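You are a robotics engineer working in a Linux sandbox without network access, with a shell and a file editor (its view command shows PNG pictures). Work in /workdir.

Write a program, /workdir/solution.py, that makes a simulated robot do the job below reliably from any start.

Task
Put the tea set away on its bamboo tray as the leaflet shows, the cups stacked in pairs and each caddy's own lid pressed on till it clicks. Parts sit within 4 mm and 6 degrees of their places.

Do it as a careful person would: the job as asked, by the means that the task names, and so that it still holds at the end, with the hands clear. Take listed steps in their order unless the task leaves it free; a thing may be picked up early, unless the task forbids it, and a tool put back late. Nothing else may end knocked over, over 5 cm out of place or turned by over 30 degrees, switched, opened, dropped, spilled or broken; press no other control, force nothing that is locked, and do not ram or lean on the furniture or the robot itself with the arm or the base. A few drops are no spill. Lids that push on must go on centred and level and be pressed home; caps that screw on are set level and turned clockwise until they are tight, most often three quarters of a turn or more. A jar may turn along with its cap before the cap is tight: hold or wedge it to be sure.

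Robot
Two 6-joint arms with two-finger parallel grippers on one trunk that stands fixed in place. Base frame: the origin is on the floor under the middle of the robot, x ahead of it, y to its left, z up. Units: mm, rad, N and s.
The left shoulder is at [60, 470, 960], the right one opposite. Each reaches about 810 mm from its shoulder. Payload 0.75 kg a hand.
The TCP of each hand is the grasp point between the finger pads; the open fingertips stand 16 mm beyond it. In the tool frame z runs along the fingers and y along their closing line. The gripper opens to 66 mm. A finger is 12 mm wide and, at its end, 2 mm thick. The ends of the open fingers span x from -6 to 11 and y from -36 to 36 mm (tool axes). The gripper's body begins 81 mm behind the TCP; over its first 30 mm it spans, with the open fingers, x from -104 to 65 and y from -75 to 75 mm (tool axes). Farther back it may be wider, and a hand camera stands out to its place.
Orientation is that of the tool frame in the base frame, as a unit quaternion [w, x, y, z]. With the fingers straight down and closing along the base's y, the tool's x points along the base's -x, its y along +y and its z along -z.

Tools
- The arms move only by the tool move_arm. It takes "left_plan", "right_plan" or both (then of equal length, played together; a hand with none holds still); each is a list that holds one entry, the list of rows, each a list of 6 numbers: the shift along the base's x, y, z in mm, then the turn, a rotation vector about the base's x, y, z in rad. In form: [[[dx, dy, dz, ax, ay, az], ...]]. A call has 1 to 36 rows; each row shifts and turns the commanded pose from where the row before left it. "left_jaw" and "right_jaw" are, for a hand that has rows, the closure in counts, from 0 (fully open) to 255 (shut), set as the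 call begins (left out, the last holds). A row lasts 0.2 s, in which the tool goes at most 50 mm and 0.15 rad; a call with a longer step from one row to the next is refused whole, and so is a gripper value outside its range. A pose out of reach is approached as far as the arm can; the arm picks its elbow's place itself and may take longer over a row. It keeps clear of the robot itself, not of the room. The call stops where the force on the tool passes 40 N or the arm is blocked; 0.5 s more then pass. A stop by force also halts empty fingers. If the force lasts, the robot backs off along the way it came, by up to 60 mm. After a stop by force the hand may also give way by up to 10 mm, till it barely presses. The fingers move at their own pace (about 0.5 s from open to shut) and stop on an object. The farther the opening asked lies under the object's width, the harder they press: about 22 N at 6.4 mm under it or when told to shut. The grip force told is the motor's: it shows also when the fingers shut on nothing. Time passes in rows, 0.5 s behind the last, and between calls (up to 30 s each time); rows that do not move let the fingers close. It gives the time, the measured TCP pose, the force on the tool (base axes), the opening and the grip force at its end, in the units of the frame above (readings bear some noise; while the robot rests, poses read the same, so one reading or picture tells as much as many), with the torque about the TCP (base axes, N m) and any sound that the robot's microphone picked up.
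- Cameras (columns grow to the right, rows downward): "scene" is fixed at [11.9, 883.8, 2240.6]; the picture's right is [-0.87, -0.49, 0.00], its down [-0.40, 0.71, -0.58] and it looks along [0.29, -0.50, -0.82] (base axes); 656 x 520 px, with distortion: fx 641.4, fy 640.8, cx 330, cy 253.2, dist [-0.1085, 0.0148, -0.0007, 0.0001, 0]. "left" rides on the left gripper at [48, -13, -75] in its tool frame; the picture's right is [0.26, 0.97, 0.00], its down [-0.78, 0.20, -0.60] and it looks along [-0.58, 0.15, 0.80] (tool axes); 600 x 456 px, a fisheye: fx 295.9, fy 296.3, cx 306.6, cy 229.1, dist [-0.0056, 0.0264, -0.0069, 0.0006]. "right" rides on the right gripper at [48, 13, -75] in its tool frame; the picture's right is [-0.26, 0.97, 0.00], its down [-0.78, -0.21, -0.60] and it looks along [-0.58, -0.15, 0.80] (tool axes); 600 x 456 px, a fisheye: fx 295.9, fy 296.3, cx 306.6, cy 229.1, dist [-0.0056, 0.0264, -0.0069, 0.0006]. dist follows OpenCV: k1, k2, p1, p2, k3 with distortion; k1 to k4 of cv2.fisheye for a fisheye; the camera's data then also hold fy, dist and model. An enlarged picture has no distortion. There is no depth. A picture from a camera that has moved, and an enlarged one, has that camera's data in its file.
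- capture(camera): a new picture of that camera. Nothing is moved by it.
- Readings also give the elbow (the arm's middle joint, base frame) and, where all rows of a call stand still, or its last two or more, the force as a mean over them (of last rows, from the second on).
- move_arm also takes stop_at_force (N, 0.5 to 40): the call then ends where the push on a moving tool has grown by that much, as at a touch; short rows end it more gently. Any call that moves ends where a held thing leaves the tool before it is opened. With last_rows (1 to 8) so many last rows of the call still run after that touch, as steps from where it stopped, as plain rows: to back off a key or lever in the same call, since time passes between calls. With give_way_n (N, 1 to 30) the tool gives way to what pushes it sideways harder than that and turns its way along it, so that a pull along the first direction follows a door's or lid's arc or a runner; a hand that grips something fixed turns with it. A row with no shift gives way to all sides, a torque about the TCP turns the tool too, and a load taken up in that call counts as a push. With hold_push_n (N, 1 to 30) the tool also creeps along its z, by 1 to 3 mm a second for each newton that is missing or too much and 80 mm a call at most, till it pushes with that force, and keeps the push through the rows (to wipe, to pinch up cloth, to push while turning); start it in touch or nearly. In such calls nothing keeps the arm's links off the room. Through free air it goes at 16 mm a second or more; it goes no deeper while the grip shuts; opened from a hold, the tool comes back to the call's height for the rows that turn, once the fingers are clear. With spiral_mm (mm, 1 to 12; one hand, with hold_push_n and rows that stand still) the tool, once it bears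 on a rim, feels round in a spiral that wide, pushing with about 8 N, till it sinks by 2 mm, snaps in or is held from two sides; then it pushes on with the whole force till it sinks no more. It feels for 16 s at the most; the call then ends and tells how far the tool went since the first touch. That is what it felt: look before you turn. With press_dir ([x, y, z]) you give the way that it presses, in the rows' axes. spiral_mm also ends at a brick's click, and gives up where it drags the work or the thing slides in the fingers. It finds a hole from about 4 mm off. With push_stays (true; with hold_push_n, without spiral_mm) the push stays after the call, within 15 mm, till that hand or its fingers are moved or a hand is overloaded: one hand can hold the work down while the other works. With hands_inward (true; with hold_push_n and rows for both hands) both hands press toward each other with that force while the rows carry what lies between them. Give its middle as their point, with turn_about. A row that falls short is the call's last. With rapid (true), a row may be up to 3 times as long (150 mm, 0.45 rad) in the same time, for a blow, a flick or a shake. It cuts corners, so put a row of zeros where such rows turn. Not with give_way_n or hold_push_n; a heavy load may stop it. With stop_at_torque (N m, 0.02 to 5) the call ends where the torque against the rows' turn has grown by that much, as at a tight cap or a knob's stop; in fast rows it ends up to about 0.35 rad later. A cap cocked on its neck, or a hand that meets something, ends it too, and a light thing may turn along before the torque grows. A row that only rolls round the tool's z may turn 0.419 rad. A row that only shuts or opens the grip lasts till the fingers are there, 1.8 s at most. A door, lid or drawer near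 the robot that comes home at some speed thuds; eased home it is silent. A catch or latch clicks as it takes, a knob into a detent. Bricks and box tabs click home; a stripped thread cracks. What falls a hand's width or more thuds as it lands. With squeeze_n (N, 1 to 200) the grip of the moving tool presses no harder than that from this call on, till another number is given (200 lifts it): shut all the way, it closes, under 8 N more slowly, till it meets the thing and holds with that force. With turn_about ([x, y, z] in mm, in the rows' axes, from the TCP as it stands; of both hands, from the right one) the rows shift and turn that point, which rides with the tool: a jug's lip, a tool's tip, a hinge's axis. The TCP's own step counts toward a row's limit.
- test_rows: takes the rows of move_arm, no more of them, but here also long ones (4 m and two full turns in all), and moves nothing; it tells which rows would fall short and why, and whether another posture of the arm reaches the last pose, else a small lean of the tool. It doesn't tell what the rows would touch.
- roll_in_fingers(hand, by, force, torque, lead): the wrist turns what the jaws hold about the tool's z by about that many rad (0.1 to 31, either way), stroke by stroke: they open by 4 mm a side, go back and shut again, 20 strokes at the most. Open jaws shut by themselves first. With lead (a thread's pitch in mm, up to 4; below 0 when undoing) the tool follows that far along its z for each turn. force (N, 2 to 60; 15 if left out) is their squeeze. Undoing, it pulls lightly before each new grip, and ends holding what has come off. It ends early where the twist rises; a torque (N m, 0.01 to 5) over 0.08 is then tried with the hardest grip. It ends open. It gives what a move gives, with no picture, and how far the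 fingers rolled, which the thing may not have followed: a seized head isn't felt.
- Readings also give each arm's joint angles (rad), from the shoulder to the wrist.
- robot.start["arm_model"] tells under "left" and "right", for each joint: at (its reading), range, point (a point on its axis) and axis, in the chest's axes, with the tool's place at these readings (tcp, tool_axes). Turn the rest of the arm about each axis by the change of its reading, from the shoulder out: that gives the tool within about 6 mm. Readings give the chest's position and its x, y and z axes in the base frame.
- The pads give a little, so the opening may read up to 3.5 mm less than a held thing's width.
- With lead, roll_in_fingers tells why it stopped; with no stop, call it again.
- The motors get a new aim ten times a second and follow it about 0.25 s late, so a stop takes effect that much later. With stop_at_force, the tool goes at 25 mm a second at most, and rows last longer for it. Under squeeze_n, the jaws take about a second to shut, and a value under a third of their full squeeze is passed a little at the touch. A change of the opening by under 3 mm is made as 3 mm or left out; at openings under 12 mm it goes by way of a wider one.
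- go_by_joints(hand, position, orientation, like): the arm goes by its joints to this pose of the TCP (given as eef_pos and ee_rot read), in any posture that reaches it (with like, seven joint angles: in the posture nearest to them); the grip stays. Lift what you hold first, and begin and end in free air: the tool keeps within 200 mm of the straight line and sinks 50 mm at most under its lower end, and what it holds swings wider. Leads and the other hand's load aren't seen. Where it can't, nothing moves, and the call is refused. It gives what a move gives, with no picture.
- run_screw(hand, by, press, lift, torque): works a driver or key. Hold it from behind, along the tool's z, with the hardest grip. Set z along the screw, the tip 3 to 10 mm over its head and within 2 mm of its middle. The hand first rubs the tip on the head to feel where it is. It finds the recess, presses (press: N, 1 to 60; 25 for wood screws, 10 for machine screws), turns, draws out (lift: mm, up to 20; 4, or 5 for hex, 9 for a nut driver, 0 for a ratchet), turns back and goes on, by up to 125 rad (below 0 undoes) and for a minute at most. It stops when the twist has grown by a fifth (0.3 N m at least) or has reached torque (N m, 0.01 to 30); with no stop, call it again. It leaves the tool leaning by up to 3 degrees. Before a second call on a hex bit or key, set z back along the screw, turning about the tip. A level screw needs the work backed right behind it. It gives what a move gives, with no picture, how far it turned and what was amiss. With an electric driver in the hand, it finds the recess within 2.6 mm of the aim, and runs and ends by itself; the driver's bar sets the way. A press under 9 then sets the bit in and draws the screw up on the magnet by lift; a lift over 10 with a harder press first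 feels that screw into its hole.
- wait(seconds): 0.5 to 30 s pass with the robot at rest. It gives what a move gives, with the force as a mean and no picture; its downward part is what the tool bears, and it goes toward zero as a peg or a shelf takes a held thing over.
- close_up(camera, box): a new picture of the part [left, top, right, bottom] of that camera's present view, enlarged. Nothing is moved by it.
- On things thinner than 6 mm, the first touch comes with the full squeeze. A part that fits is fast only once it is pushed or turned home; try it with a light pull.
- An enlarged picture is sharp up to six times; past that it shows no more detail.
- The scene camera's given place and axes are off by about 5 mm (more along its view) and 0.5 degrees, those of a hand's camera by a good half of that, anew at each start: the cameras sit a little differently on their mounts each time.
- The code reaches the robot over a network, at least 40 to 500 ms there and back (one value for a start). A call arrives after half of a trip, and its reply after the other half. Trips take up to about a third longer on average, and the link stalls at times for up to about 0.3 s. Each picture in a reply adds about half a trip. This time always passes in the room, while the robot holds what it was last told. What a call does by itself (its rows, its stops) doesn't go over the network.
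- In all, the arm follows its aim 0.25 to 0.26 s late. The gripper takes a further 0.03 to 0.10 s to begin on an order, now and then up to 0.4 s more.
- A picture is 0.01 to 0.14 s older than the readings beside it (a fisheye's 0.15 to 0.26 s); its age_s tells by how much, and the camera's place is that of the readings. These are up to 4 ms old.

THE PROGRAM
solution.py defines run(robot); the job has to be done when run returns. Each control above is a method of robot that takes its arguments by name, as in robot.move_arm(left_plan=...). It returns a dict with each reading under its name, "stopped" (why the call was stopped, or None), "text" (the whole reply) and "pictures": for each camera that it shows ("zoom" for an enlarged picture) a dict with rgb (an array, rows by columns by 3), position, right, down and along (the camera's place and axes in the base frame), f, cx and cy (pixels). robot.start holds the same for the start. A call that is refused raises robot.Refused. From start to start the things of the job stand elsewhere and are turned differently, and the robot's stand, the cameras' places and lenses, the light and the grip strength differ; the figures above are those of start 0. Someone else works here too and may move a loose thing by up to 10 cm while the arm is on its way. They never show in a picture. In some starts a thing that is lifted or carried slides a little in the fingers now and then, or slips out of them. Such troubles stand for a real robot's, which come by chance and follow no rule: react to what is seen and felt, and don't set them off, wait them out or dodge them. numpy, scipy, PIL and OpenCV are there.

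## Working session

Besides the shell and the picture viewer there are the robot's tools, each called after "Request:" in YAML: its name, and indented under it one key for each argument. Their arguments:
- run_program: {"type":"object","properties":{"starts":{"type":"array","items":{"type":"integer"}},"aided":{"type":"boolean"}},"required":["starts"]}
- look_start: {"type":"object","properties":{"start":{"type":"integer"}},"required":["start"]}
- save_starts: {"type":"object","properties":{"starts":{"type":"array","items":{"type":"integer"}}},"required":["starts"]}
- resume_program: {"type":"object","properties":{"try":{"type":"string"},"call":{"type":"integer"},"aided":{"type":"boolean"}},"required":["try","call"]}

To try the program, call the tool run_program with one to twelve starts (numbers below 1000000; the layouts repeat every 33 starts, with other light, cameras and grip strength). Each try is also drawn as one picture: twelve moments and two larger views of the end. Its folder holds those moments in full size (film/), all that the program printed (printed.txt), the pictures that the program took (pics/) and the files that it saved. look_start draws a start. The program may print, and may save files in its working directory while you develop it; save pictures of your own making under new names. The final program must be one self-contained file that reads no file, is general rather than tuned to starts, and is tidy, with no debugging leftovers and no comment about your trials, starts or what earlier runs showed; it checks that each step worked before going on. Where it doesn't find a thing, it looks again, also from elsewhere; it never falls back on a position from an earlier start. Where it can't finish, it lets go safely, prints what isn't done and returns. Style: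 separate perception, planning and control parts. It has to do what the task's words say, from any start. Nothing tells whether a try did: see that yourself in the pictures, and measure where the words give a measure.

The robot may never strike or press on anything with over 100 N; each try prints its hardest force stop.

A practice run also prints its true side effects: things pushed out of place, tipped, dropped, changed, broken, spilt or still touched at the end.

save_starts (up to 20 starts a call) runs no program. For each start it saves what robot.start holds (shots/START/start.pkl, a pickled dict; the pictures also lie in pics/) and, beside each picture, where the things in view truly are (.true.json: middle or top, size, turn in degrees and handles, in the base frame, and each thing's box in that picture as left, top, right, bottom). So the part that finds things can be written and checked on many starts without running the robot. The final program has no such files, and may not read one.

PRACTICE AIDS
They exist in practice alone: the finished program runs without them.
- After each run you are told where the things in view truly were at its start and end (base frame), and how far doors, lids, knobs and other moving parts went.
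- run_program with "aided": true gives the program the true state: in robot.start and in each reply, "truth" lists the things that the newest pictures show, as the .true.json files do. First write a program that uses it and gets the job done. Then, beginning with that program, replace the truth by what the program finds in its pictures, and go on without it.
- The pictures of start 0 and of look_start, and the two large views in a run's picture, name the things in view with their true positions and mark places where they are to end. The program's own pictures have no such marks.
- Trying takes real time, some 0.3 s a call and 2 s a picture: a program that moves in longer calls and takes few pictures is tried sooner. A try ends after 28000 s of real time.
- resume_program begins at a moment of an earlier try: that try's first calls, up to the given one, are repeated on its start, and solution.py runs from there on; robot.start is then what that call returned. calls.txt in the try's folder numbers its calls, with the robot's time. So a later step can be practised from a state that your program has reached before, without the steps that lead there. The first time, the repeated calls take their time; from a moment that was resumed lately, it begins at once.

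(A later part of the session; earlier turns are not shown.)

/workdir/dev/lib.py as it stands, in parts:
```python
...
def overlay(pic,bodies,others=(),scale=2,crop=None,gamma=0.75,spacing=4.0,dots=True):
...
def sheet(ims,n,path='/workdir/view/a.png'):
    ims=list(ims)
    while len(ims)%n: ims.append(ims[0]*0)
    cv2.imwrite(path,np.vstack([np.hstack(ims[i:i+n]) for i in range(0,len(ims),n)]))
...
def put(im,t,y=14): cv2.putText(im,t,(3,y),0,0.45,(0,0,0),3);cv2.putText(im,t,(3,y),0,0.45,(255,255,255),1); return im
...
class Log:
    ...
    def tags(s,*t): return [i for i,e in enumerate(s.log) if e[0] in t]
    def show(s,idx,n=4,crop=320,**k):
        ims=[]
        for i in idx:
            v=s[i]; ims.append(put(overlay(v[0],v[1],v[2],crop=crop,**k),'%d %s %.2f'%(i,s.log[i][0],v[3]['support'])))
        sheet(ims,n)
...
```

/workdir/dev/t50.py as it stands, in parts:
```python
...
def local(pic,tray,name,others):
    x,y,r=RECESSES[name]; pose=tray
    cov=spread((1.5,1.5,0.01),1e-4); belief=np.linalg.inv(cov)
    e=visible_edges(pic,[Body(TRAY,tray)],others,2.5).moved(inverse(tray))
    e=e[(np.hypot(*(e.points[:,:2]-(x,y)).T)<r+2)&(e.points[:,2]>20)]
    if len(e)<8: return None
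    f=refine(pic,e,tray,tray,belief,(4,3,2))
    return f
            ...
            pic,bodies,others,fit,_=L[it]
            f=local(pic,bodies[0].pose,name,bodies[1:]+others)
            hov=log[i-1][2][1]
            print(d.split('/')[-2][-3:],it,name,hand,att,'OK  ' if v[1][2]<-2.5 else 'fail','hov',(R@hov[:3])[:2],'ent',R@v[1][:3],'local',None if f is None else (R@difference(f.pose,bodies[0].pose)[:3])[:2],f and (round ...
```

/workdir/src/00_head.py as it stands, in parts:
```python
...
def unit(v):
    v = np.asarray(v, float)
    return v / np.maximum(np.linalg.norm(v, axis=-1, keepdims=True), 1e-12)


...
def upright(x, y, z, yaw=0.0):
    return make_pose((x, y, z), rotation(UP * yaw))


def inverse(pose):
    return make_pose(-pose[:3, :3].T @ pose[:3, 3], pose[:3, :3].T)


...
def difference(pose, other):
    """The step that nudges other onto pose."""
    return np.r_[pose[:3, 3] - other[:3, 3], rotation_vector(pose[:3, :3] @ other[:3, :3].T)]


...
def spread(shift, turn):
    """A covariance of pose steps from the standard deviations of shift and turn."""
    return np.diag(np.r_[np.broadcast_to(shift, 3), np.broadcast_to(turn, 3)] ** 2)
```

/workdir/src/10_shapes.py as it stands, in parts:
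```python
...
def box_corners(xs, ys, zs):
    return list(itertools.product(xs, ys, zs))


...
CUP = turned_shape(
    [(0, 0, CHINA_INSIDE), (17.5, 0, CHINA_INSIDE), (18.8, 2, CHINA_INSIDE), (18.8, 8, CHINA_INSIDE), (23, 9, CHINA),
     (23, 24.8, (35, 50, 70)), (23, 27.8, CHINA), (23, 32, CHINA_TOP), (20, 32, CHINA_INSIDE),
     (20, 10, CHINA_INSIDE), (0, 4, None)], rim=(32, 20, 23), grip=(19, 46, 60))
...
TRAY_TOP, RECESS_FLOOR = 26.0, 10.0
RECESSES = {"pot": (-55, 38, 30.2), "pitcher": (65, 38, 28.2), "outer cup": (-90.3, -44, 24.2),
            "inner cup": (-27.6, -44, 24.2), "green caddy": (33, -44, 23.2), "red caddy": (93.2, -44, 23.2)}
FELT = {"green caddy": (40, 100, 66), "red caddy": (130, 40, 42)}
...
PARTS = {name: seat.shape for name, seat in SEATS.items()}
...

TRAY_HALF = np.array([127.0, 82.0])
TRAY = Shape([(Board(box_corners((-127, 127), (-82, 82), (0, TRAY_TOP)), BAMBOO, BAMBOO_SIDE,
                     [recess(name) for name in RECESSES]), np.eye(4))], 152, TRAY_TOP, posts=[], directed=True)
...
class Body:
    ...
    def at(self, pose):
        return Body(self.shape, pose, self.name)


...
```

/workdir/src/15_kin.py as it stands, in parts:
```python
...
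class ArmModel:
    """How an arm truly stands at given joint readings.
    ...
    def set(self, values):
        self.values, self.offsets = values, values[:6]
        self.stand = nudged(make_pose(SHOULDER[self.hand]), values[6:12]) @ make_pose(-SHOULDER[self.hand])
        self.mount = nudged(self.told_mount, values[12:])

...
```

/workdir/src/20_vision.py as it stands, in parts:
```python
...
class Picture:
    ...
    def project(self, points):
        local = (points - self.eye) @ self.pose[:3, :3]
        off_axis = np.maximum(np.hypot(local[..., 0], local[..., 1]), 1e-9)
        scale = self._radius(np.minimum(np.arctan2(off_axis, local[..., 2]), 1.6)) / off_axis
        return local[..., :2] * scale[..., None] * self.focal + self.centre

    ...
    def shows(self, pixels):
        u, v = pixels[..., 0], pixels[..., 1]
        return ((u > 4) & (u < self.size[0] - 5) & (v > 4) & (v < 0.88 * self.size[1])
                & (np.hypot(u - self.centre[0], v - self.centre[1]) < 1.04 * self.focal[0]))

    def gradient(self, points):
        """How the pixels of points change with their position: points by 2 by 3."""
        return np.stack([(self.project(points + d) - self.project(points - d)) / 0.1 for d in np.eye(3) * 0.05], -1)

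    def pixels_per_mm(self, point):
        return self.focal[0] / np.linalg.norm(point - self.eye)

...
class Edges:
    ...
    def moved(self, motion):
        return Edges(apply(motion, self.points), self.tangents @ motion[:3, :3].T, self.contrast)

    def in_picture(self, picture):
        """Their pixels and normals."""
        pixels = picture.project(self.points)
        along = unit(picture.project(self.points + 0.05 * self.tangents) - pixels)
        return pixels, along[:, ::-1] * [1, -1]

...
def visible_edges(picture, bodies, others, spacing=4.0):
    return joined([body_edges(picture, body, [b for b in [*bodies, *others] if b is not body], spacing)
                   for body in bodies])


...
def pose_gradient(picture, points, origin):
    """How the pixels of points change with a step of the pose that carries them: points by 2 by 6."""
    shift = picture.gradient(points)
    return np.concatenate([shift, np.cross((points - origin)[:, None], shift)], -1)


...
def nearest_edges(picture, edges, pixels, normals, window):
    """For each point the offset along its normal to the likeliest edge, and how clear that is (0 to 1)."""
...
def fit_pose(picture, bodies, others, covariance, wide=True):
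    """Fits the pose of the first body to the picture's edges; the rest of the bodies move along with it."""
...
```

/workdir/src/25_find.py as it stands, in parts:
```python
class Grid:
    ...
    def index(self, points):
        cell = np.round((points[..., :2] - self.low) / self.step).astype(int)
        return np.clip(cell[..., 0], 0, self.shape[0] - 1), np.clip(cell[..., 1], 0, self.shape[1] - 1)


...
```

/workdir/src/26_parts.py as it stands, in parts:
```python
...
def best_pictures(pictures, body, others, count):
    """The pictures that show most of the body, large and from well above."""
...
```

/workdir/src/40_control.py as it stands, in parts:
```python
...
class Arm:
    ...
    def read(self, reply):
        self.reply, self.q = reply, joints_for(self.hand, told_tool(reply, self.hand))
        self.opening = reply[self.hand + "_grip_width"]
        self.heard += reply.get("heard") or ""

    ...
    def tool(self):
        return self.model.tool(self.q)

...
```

View /workdir/view/a.png

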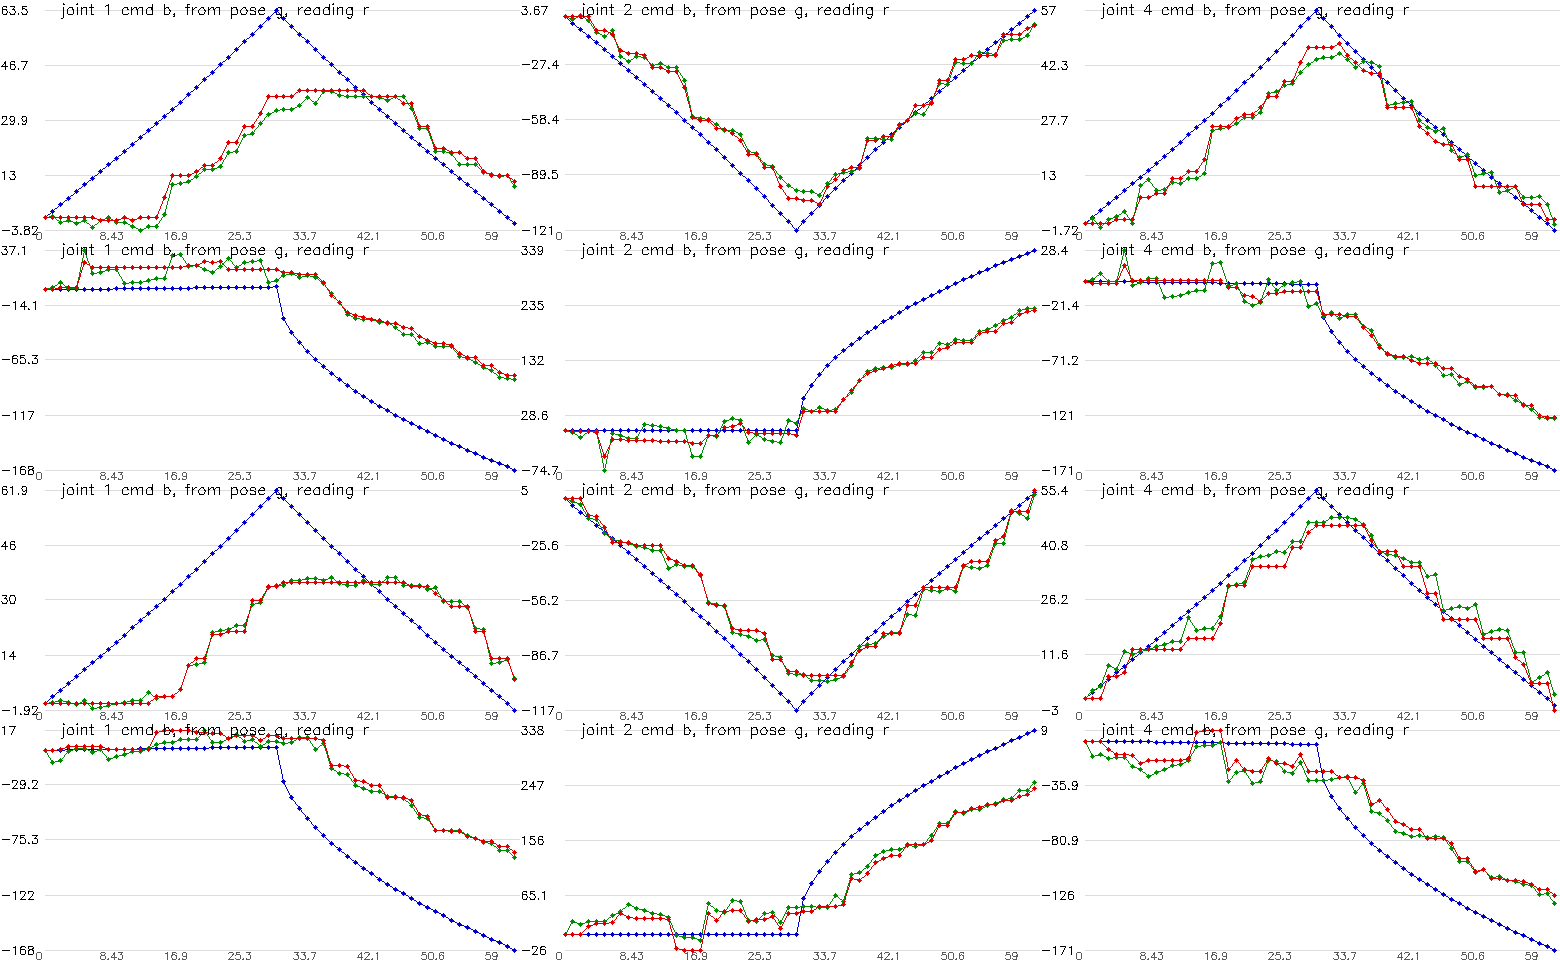

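```bash
cd /workdir
cat > dev/t52.py <<'E'
exec(open('/workdir/dev/lib.py').read())
np.set_printoptions(precision=2,suppress=True,linewidth=200)
names=list(RECESSES)
# params: halfx, halfy, then per recess x,y,r_top,r_wall ; floor z
NP=2+4*6+1
H=np.zeros((NP,NP)); g=np.zeros(NP); cnt=0; rng=np.random.default_rng(0); stats={}
for d in sorted(sum((glob.glob('/workdir/runs/%s_*/log.pkl'%r) for r in sys.argv[1:]),[])):
    L=Log(d.split('/')[-2]); idx=L.tags('tray')
    items=[L[i][:3] for i in rng.permutation(idx)[:12]]
    st=L[L.tags('stock')[0]]; 
    items+=[(p,st[1][:1],st[1][1:]) for p in st[0] if p.pixels_per_mm(st[1][0].position)>0.95 and p.shows(p.project(st[1][0].position))][:8]
    for pic,bodies,others in items:
        tray=bodies[0]; others=bodies[1:]+others
        f=fit_pose(pic,[tray],others,spread(1,0.005),wide=False)
        if f.support<0.6 or f.count<150: continue
        e=visible_edges(pic,[tray.at(f.pose)],others,3); own=e.moved(inverse(f.pose)); P=own.points
        px,n=e.in_picture(pic); miss,clear=nearest_edges(pic,e,px,n,3)
        G=np.einsum('ni,nij->nj',n,pic.gradient(e.points))@f.pose[:3,:3]
        A=np.einsum('ni,nij->nj',n,pose_gradient(pic,e.points,f.pose[:3,3]))
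        B=np.zeros((len(e),NP))
        B[:,0]=G[:,0]*np.sign(P[:,0])*(np.abs(P[:,0])>126.9); B[:,1]=G[:,1]*np.sign(P[:,1])*(np.abs(P[:,1])>81.5)
        for k,nm in enumerate(names):
            x,y,r=RECESSES[nm]; v=P[:,:2]-(x,y); m=np.hypot(*v.T)<r+1.5; rad=(G[:,:2]*unit(v)).sum(1)
            B[m,2+4*k:4+4*k]=G[m,:2]; B[:,4+4*k]=rad*m*(P[:,2]>20); B[:,5+4*k]=rad*m*(P[:,2]<20); B[:,-1]+=G[:,2]*m*(P[:,2]<20)*0
        w=clear/(1+(miss/1.2)**2)**2
        w[P[:,2]<1]*=0.3
        Haa=(A.T*w)@A+np.diag([1,1,1,1e4,1e4,1e4])*0.3; Hab=(A.T*w)@B
        K=np.linalg.solve(Haa,Hab)
        H+=(B.T*w)@B-Hab.T@K; g+=B.T@(w*miss)-K.T@(A.T@(w*miss)); cnt+=1
x=np.linalg.solve(H+np.eye(NP)*3,g); print(cnt,'half',x[:2])
for k,nm in enumerate(names): print(nm,RECESSES[nm],x[2+4*k:6+4*k],np.sqrt(np.diag(np.linalg.inv(H+np.eye(NP)*3)))[2+4*k:6+4*k])
E
python dev/t52.py 018; python dev/t52.py 019
```

```text
154 half [0.36 0.19]
pot (-55, 38, 30.2) [-0.23  0.21  0.23 -0.  ] [0.04 0.03 0.02 0.03]
pitcher (65, 38, 28.2) [0.24 0.05 0.26 0.01] [0.05 0.03 0.02 0.04]
outer cup (-90.3, -44, 24.2) [-0.79 -0.18  0.22  0.04] [0.06 0.04 0.02 0.03]
inner cup (-27.6, -44, 24.2) [-0.4  -0.17  0.23  0.02] [0.03 0.03 0.02 0.03]
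green caddy (33, -44, 23.2) [ 0.17 -0.21  0.18  0.11] [0.03 0.03 0.02 0.02]
red caddy (93.2, -44, 23.2) [ 0.28 -0.21  0.22  0.25] [0.06 0.04 0.02 0.03]
170 half [0.39 0.19]
pot (-55, 38, 30.2) [-0.23  0.22  0.27  0.  ] [0.04 0.03 0.02 0.03]
pitcher (65, 38, 28.2) [0.27 0.07 0.31 0.03] [0.04 0.03 0.02 0.03]
outer cup (-90.3, -44, 24.2) [-0.79 -0.12  0.21  0.01] [0.06 0.03 0.02 0.03]
inner cup (-27.6, -44, 24.2) [-0.39 -0.18  0.25  0.01] [0.03 0.03 0.02 0.02]
green caddy (33, -44, 23.2) [ 0.23 -0.22  0.2   0.13] [0.03 0.03 0.02 0.02]
red caddy (93.2, -44, 23.2) [ 0.34 -0.19  0.23  0.23] [0.06 0.03 0.02 0.03]
```

```bash
cd /workdir && python - <<'E'
p='src/10_shapes.py'; s=open(p).read()
s=s.replace('''RECESSES = {"pot": (-55, 38, 30.2), "pitcher": (65, 38, 28.2), "outer cup": (-90.3, -44, 24.2),
            "inner cup": (-27.6, -44, 24.2), "green caddy": (33, -44, 23.2), "red caddy": (93.2, -44, 23.2)}''','''RECESSES = {"pot": (-55.1, 38.1, 30.3), "pitcher": (65.1, 38, 28.3), "outer cup": (-90.9, -44.1, 24.3),
            "inner cup": (-27.9, -44.1, 24.3), "green caddy": (33.1, -44.1, 23.3), "red caddy": (93.3, -44.1, 23.3)}''')
s=s.replace("TRAY_HALF = np.array([127.0, 82.0])","TRAY_HALF = np.array([127.15, 82.05])")
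s=s.replace("box_corners((-127, 127), (-82, 82), (0, TRAY_TOP))","box_corners(*np.outer(TRAY_HALF, (-1, 1)), (0, TRAY_TOP))")
open(p,'w').write(s)
s=open('dev/t50.py').read()
s=s.replace("            f=local(pic,bodies[0].pose","            g=fit_pose(pic,bodies,others,spread((1.5,1.5,0.6),(0.003,0.003,0.01))); old=bodies[0].pose; bodies=[b.at(g.pose@inverse(old)@b.pose) for b in bodies]\n            f=local(pic,bodies[0].pose")
s=s[:s.index("            print(d.split")]+"            if f: res.setdefault((name,hand),[]).append(np.r_[(R@difference(f.pose,bodies[0].pose)[:3])[:2],f.support,f.count])\nnp.set_printoptions(precision=2)\nfor k,v in sorted(res.items()): print(k,len(v),np.mean(v,0),np.std(v,0)[:2],np.abs(v).max(0)[:2])\n"
s=s.replace("ims=[]","res={}")
open('dev/t53.py','w').write(s)
E
python dev/t53.py "" 018 019
```

```text
('green caddy', 'left') 1 [-0.08  0.05  0.92 65.  ] [0. 0.] [0.08 0.05]
('green caddy', 'right') 20 [-0.1   0.1   0.88 45.1 ] [0.2  0.24] [0.57 0.47]
('inner cup', 'left') 18 [-0.39  0.02  0.78 54.28] [0.11 0.27] [0.55 0.53]
('inner cup', 'right') 16 [-0.14  0.11  0.79 62.75] [0.33 0.12] [0.67 0.37]
('outer cup', 'left') 29 [-0.14  0.32  0.81 47.45] [0.24 0.34] [0.58 1.32]
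('outer cup', 'right') 2 [-0.03 -0.01  0.86 65.5 ] [0.14 0.04] [0.17 0.06]
('pitcher', 'left') 6 [-0.07  0.04  0.82 75.83] [0.05 0.07] [0.17 0.16]
('pitcher', 'right') 12 [-0.23  0.09  0.81 55.92] [0.15 0.11] [0.63 0.31]
('pot', 'left') 17 [-0.04  0.05  0.88 62.29] [0.05 0.1 ] [0.12 0.26]
('pot', 'right') 1 [  0.01   0.01   0.94 110.  ] [0. 0.] [0.01 0.01]
('red caddy', 'left') 1 [-0.12 -0.16  0.86 50.  ] [0. 0.] [0.12 0.16]
('red caddy', 'right') 26 [-0.01  0.08  0.9  36.19] [0.31 0.3 ] [1.33 1.17]
```

```bash
cd /workdir && n=$(grep -n "does not go into" runs/019_start117/notes.txt | cut -d: -f1); sed -n "$((n-50)),$((n-22))p" runs/019_start117/notes.txt | cut -c1-120; grep "seated\|plan" runs/019_start117/notes.txt | tail -14 | cut -c1-120
```

```text
292 #566 plan red lid right lean 0 cost 1.8 goal [ 440. -126.  800.]
293 #568 locate sup 0.76 n 149 [-0.3 -0.5 -2.6 | 0.0 0.0 -0.0] 0
294 #570 locate sup 0.76 n 195 [0.6 0.5 1.9 | 0.0 0.0 0.0] 0
295 #573 grasp [-0.3 -0.6 -0.6 | -0.4 0.3 0.3]
296 #574 closed 43.9 26.4
297 #576 in hand sup 0.59 n 219 [0.1 -0.1 0.6 | -0.1 -0.1 -0.0]
298 #578 in hand sup 0.64 n 217 [-0.1 0.0 -0.0 | -0.0 0.5 -0.0]
299 #578 tray sup 0.75 n 454 [-0.1 0.1 0.2 | -0.1 -0.0 0.2]
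300 #578 base sup 0.46 n 79 [-0.3  0.   0. ]
301 #579 hover [0.2 -0.8 1.3 | -0.1 0.3 0.0]
302 #580 in hand sup 0.57 n 217 [-0.1 0.0 0.1 | 0.1 0.3 -0.0]
303 #580 tray sup 0.77 n 466 [-0.3 0.2 -0.1 | -0.1 0.0 0.1]
304 #580 base sup 0.36 n 80 [ 0.3 -3.4 -0. ]
305 #583 hover [0.1 0.3 -0.8 | 0.1 -0.1 -0.0]
306 #584 entered [2.5 1.2 -0.9 | 0.1 -0.7 0.0]
307 #586 in hand sup 0.60 n 216 [-0.0 -0.0 -0.0 | -0.1 0.1 -0.0]
308 #586 tray sup 0.66 n 504 [0.0 -0.3 0.5 | -0.1 0.0 -0.1]
309 #586 base sup 0.45 n 54 [-0.1  0.1  0. ]
310 #588 hover [0.2 -0.4 0.4 | -0.1 -0.3 0.1]
311 #589 entered [1.2 0.7 -0.9 | 0.2 -0.4 -0.0]
312 #591 in hand sup 0.64 n 217 [0.0 0.0 0.0 | 0.1 -0.1 0.0]
313 #591 tray sup 0.68 n 491 [-0.0 -0.1 0.3 | -0.1 0.0 -0.0]
314 #591 base sup 0.43 n 41 [-0. -0.  0.]
315 #593 hover [-0.2 0.1 -1.6 | 0.1 0.0 0.0]
316 #594 entered [-0.1 0.3 -0.9 | 0.1 -0.2 0.0]
317 #596 in hand sup 0.60 n 215 [0.0 0.0 -0.0 | 0.4 -0.3 0.0]
318 #596 tray sup 0.67 n 490 [0.2 0.3 0.8 | -0.1 0.0 0.0]
319 #596 base sup 0.38 n 39 [-0.2 -0.   0. ]
320 #599 hover [0.4 0.4 -0.5 | -0.1 -0.1 -0.0]
227 #470 seated sup 0.76 n 218 [-0.5 0.5 0.8 | -0.2 0.1 90.0] 0.2
228 #470 plan green caddy right lean 10 cost 0.6 goal [438. -67. 750.]
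243 #493 seated sup 0.68 n 173 [0.9 -0.5 -0.4 | -0.2 0.1 114.0] 0.2
244 #493 plan red caddy right lean 0 cost 0.3 goal [ 440. -127.  750.]
263 #530 seated sup 0.60 n 179 [-0.7 -0.3 -0.5 | -0.7 -0.1 120.0] 0.6
264 #530 plan green lid right lean 30 cost 4.5 goal [438. -68. 800.]
281 #552 seated sup 0.63 n 180 [-0.1 0.2 0.9 | -0.1 0.4 -180.0] 0.3
283 #554 seated sup 0.60 n 172 [-0.0 0.7 1.0 | -0.0 -0.3 180.0] 0.2
291 #566 seated sup 0.65 n 148 [0.8 0.0 -0.0 | 0.5 -0.2 180.0] 0.3
292 #566 plan red lid right lean 0 cost 1.8 goal [ 440. -126.  800.]
356 #672 plan red lid right lean 0 cost 1.8 goal [ 440. -126.  800.]
373 #703 seated sup 0.48 n 169 [0.3 1.0 0.6 | 0.1 0.2 96.0] 0.2
375 #705 seated sup 0.55 n 171 [0.4 1.0 0.6 | 0.1 -0.2 96.0] 0.2
382 #716 seated sup 0.60 n 161 [0.5 1.0 -0.3 | -0.0 0.2 96.0] 0.1
```

```bash
cd /workdir && cat > dev/t46.py <<'E'
exec(open('/workdir/dev/lib.py').read())
L=Log('019_start117')
ims=[]
for i in (300,304,309,302):
    v=L[i]; ims.append(put(overlay(v[0],v[1],v[2],scale=3,crop=400 ),'%d %s %.2f'%(i,L.log[i][0],v[3]['support'])))
for r in ('019_start118','019_start119'):
  L=Log(r)
  for i in L.tags('base')[-8:][::2]:
    v=L[i]; ims.append(put(overlay(v[0],v[1],v[2],scale=3,crop=400 ),'%d %s %.2f %s'%(i,L.log[i][0],v[3]['support'],v[4])))
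sheet(ims,4)
E
python dev/t46.py
```

```text
(no output)
```

View /workdir/view/a.png

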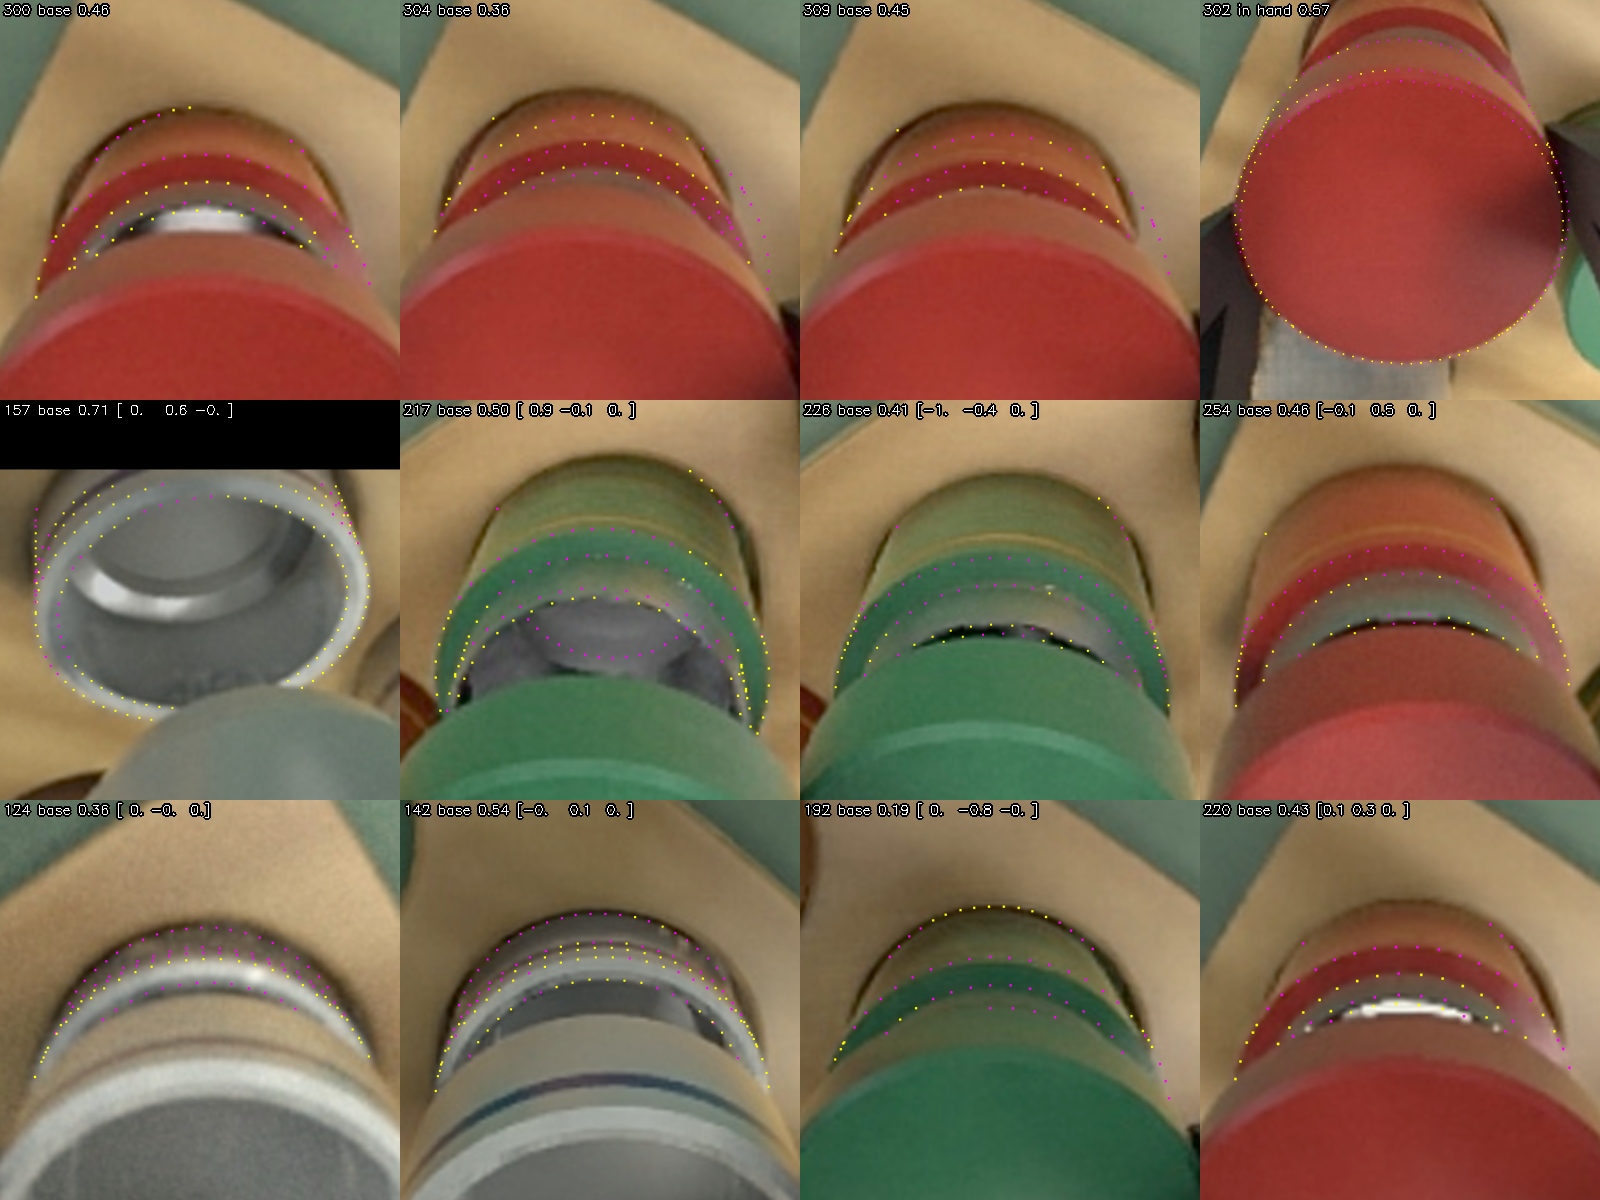

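```bash
cd /workdir && cat > dev/t54.py <<'E'
exec(open('/workdir/dev/lib.py').read())
np.set_printoptions(precision=0,suppress=True,linewidth=200)
ims=[]
for d in sorted(sum((glob.glob('/workdir/runs/%s_*/log.pkl'%r) for r in sys.argv[1:]),[])):
    L=Log(d.split('/')[-2]); log=L.log; before=None
    for i,(tag,n,v) in enumerate(log):
        if tag=='plan': name=v[0]; T=v[1]
        if tag=='locate': at=v[1][0][2][:3,3]
        if tag=='stock': before=v[1]
        if tag=='mishap' and 'left the tool' in v[0]:
            m=[m for m in L.moves if m[0]==n][0]; vals=[x for t,_,w in log[:i] for x in w if isinstance(x,tuple) and x[0]=='pic' and x[2]==m[1]][-1][5]
            M=ArmModel(m[1],L.mounts[m[1]]); M.set(vals); P=M.tool(m[5])@inverse(T['grasp'])
            nxt=[w for t,_,w in log[i:] if t=='stock'][0]
            same=[b[2][:3,3] for b in nxt[1] if b[0]=='body' and b[3]!='tray' and PARTS[b[3]] is PARTS[name]]
            print(d.split('/')[-2],name,v[0][:24],'rows',len(m[4]),'picked',at,'at stop',P[:3,3],'found',min(same,key=lambda p:np.linalg.norm((p-P[:3,3])[:2])) if same else None,nxt[2],'open',m[9])
for r,p in (('019_start115',(413,-45,764)),('019_start121',(477,99,767))):
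    L=Log(r); st=L[L.tags('stock')[-1]]
    for pic in best_pictures(st[0],Body(CUP,upright(*p[:2],745)),st[1],4):
        u,v=pic.project(np.array(p,float)).astype(int); im=overlay(pic,[],scale=1); im=cv2.copyMakeBorder(im,90,90,90,90,0)[v:v+180,u:u+180]; ims.append(cv2.resize(im,(360,360),interpolation=cv2.INTER_CUBIC))
sheet(ims,4)
E
python dev/t54.py 018 019
```

```text
018_start111 outer top cup stopped in row 4 (right  rows 22 picked [ 419. -293.  740.] at stop [ 416. -291.  829.] found [ 419. -290.  740.] [] open 0.0
019_start115 outer top cup stopped in row 5 (left h rows 15 picked [305.  34. 741.] at stop [309.  35. 828.] found [307.  34. 740.] [] open 0.0
019_start115 inner top cup stopped in row 12 (right rows 12 picked [375. -23. 740.] at stop [477. -33. 828.] found [477. -34. 750.] ['inner top cup'] open 0.0
019_start117 outer top cup stopped in row 1 (left h rows 18 picked [525. 304. 741.] at stop [525. 303. 766.] found [526. 306. 740.] [] open 0.0
019_start120 pot stopped in row 4 (left h rows 4 picked [517. 264. 740.] at stop [517. 264. 764.] found [518. 262. 740.] [] open 47.1
019_start121 pitcher stopped in row 5 (left h rows 20 picked [397.  90. 741.] at stop [394.  93. 831.] found None ['pitcher'] open 0.0
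```

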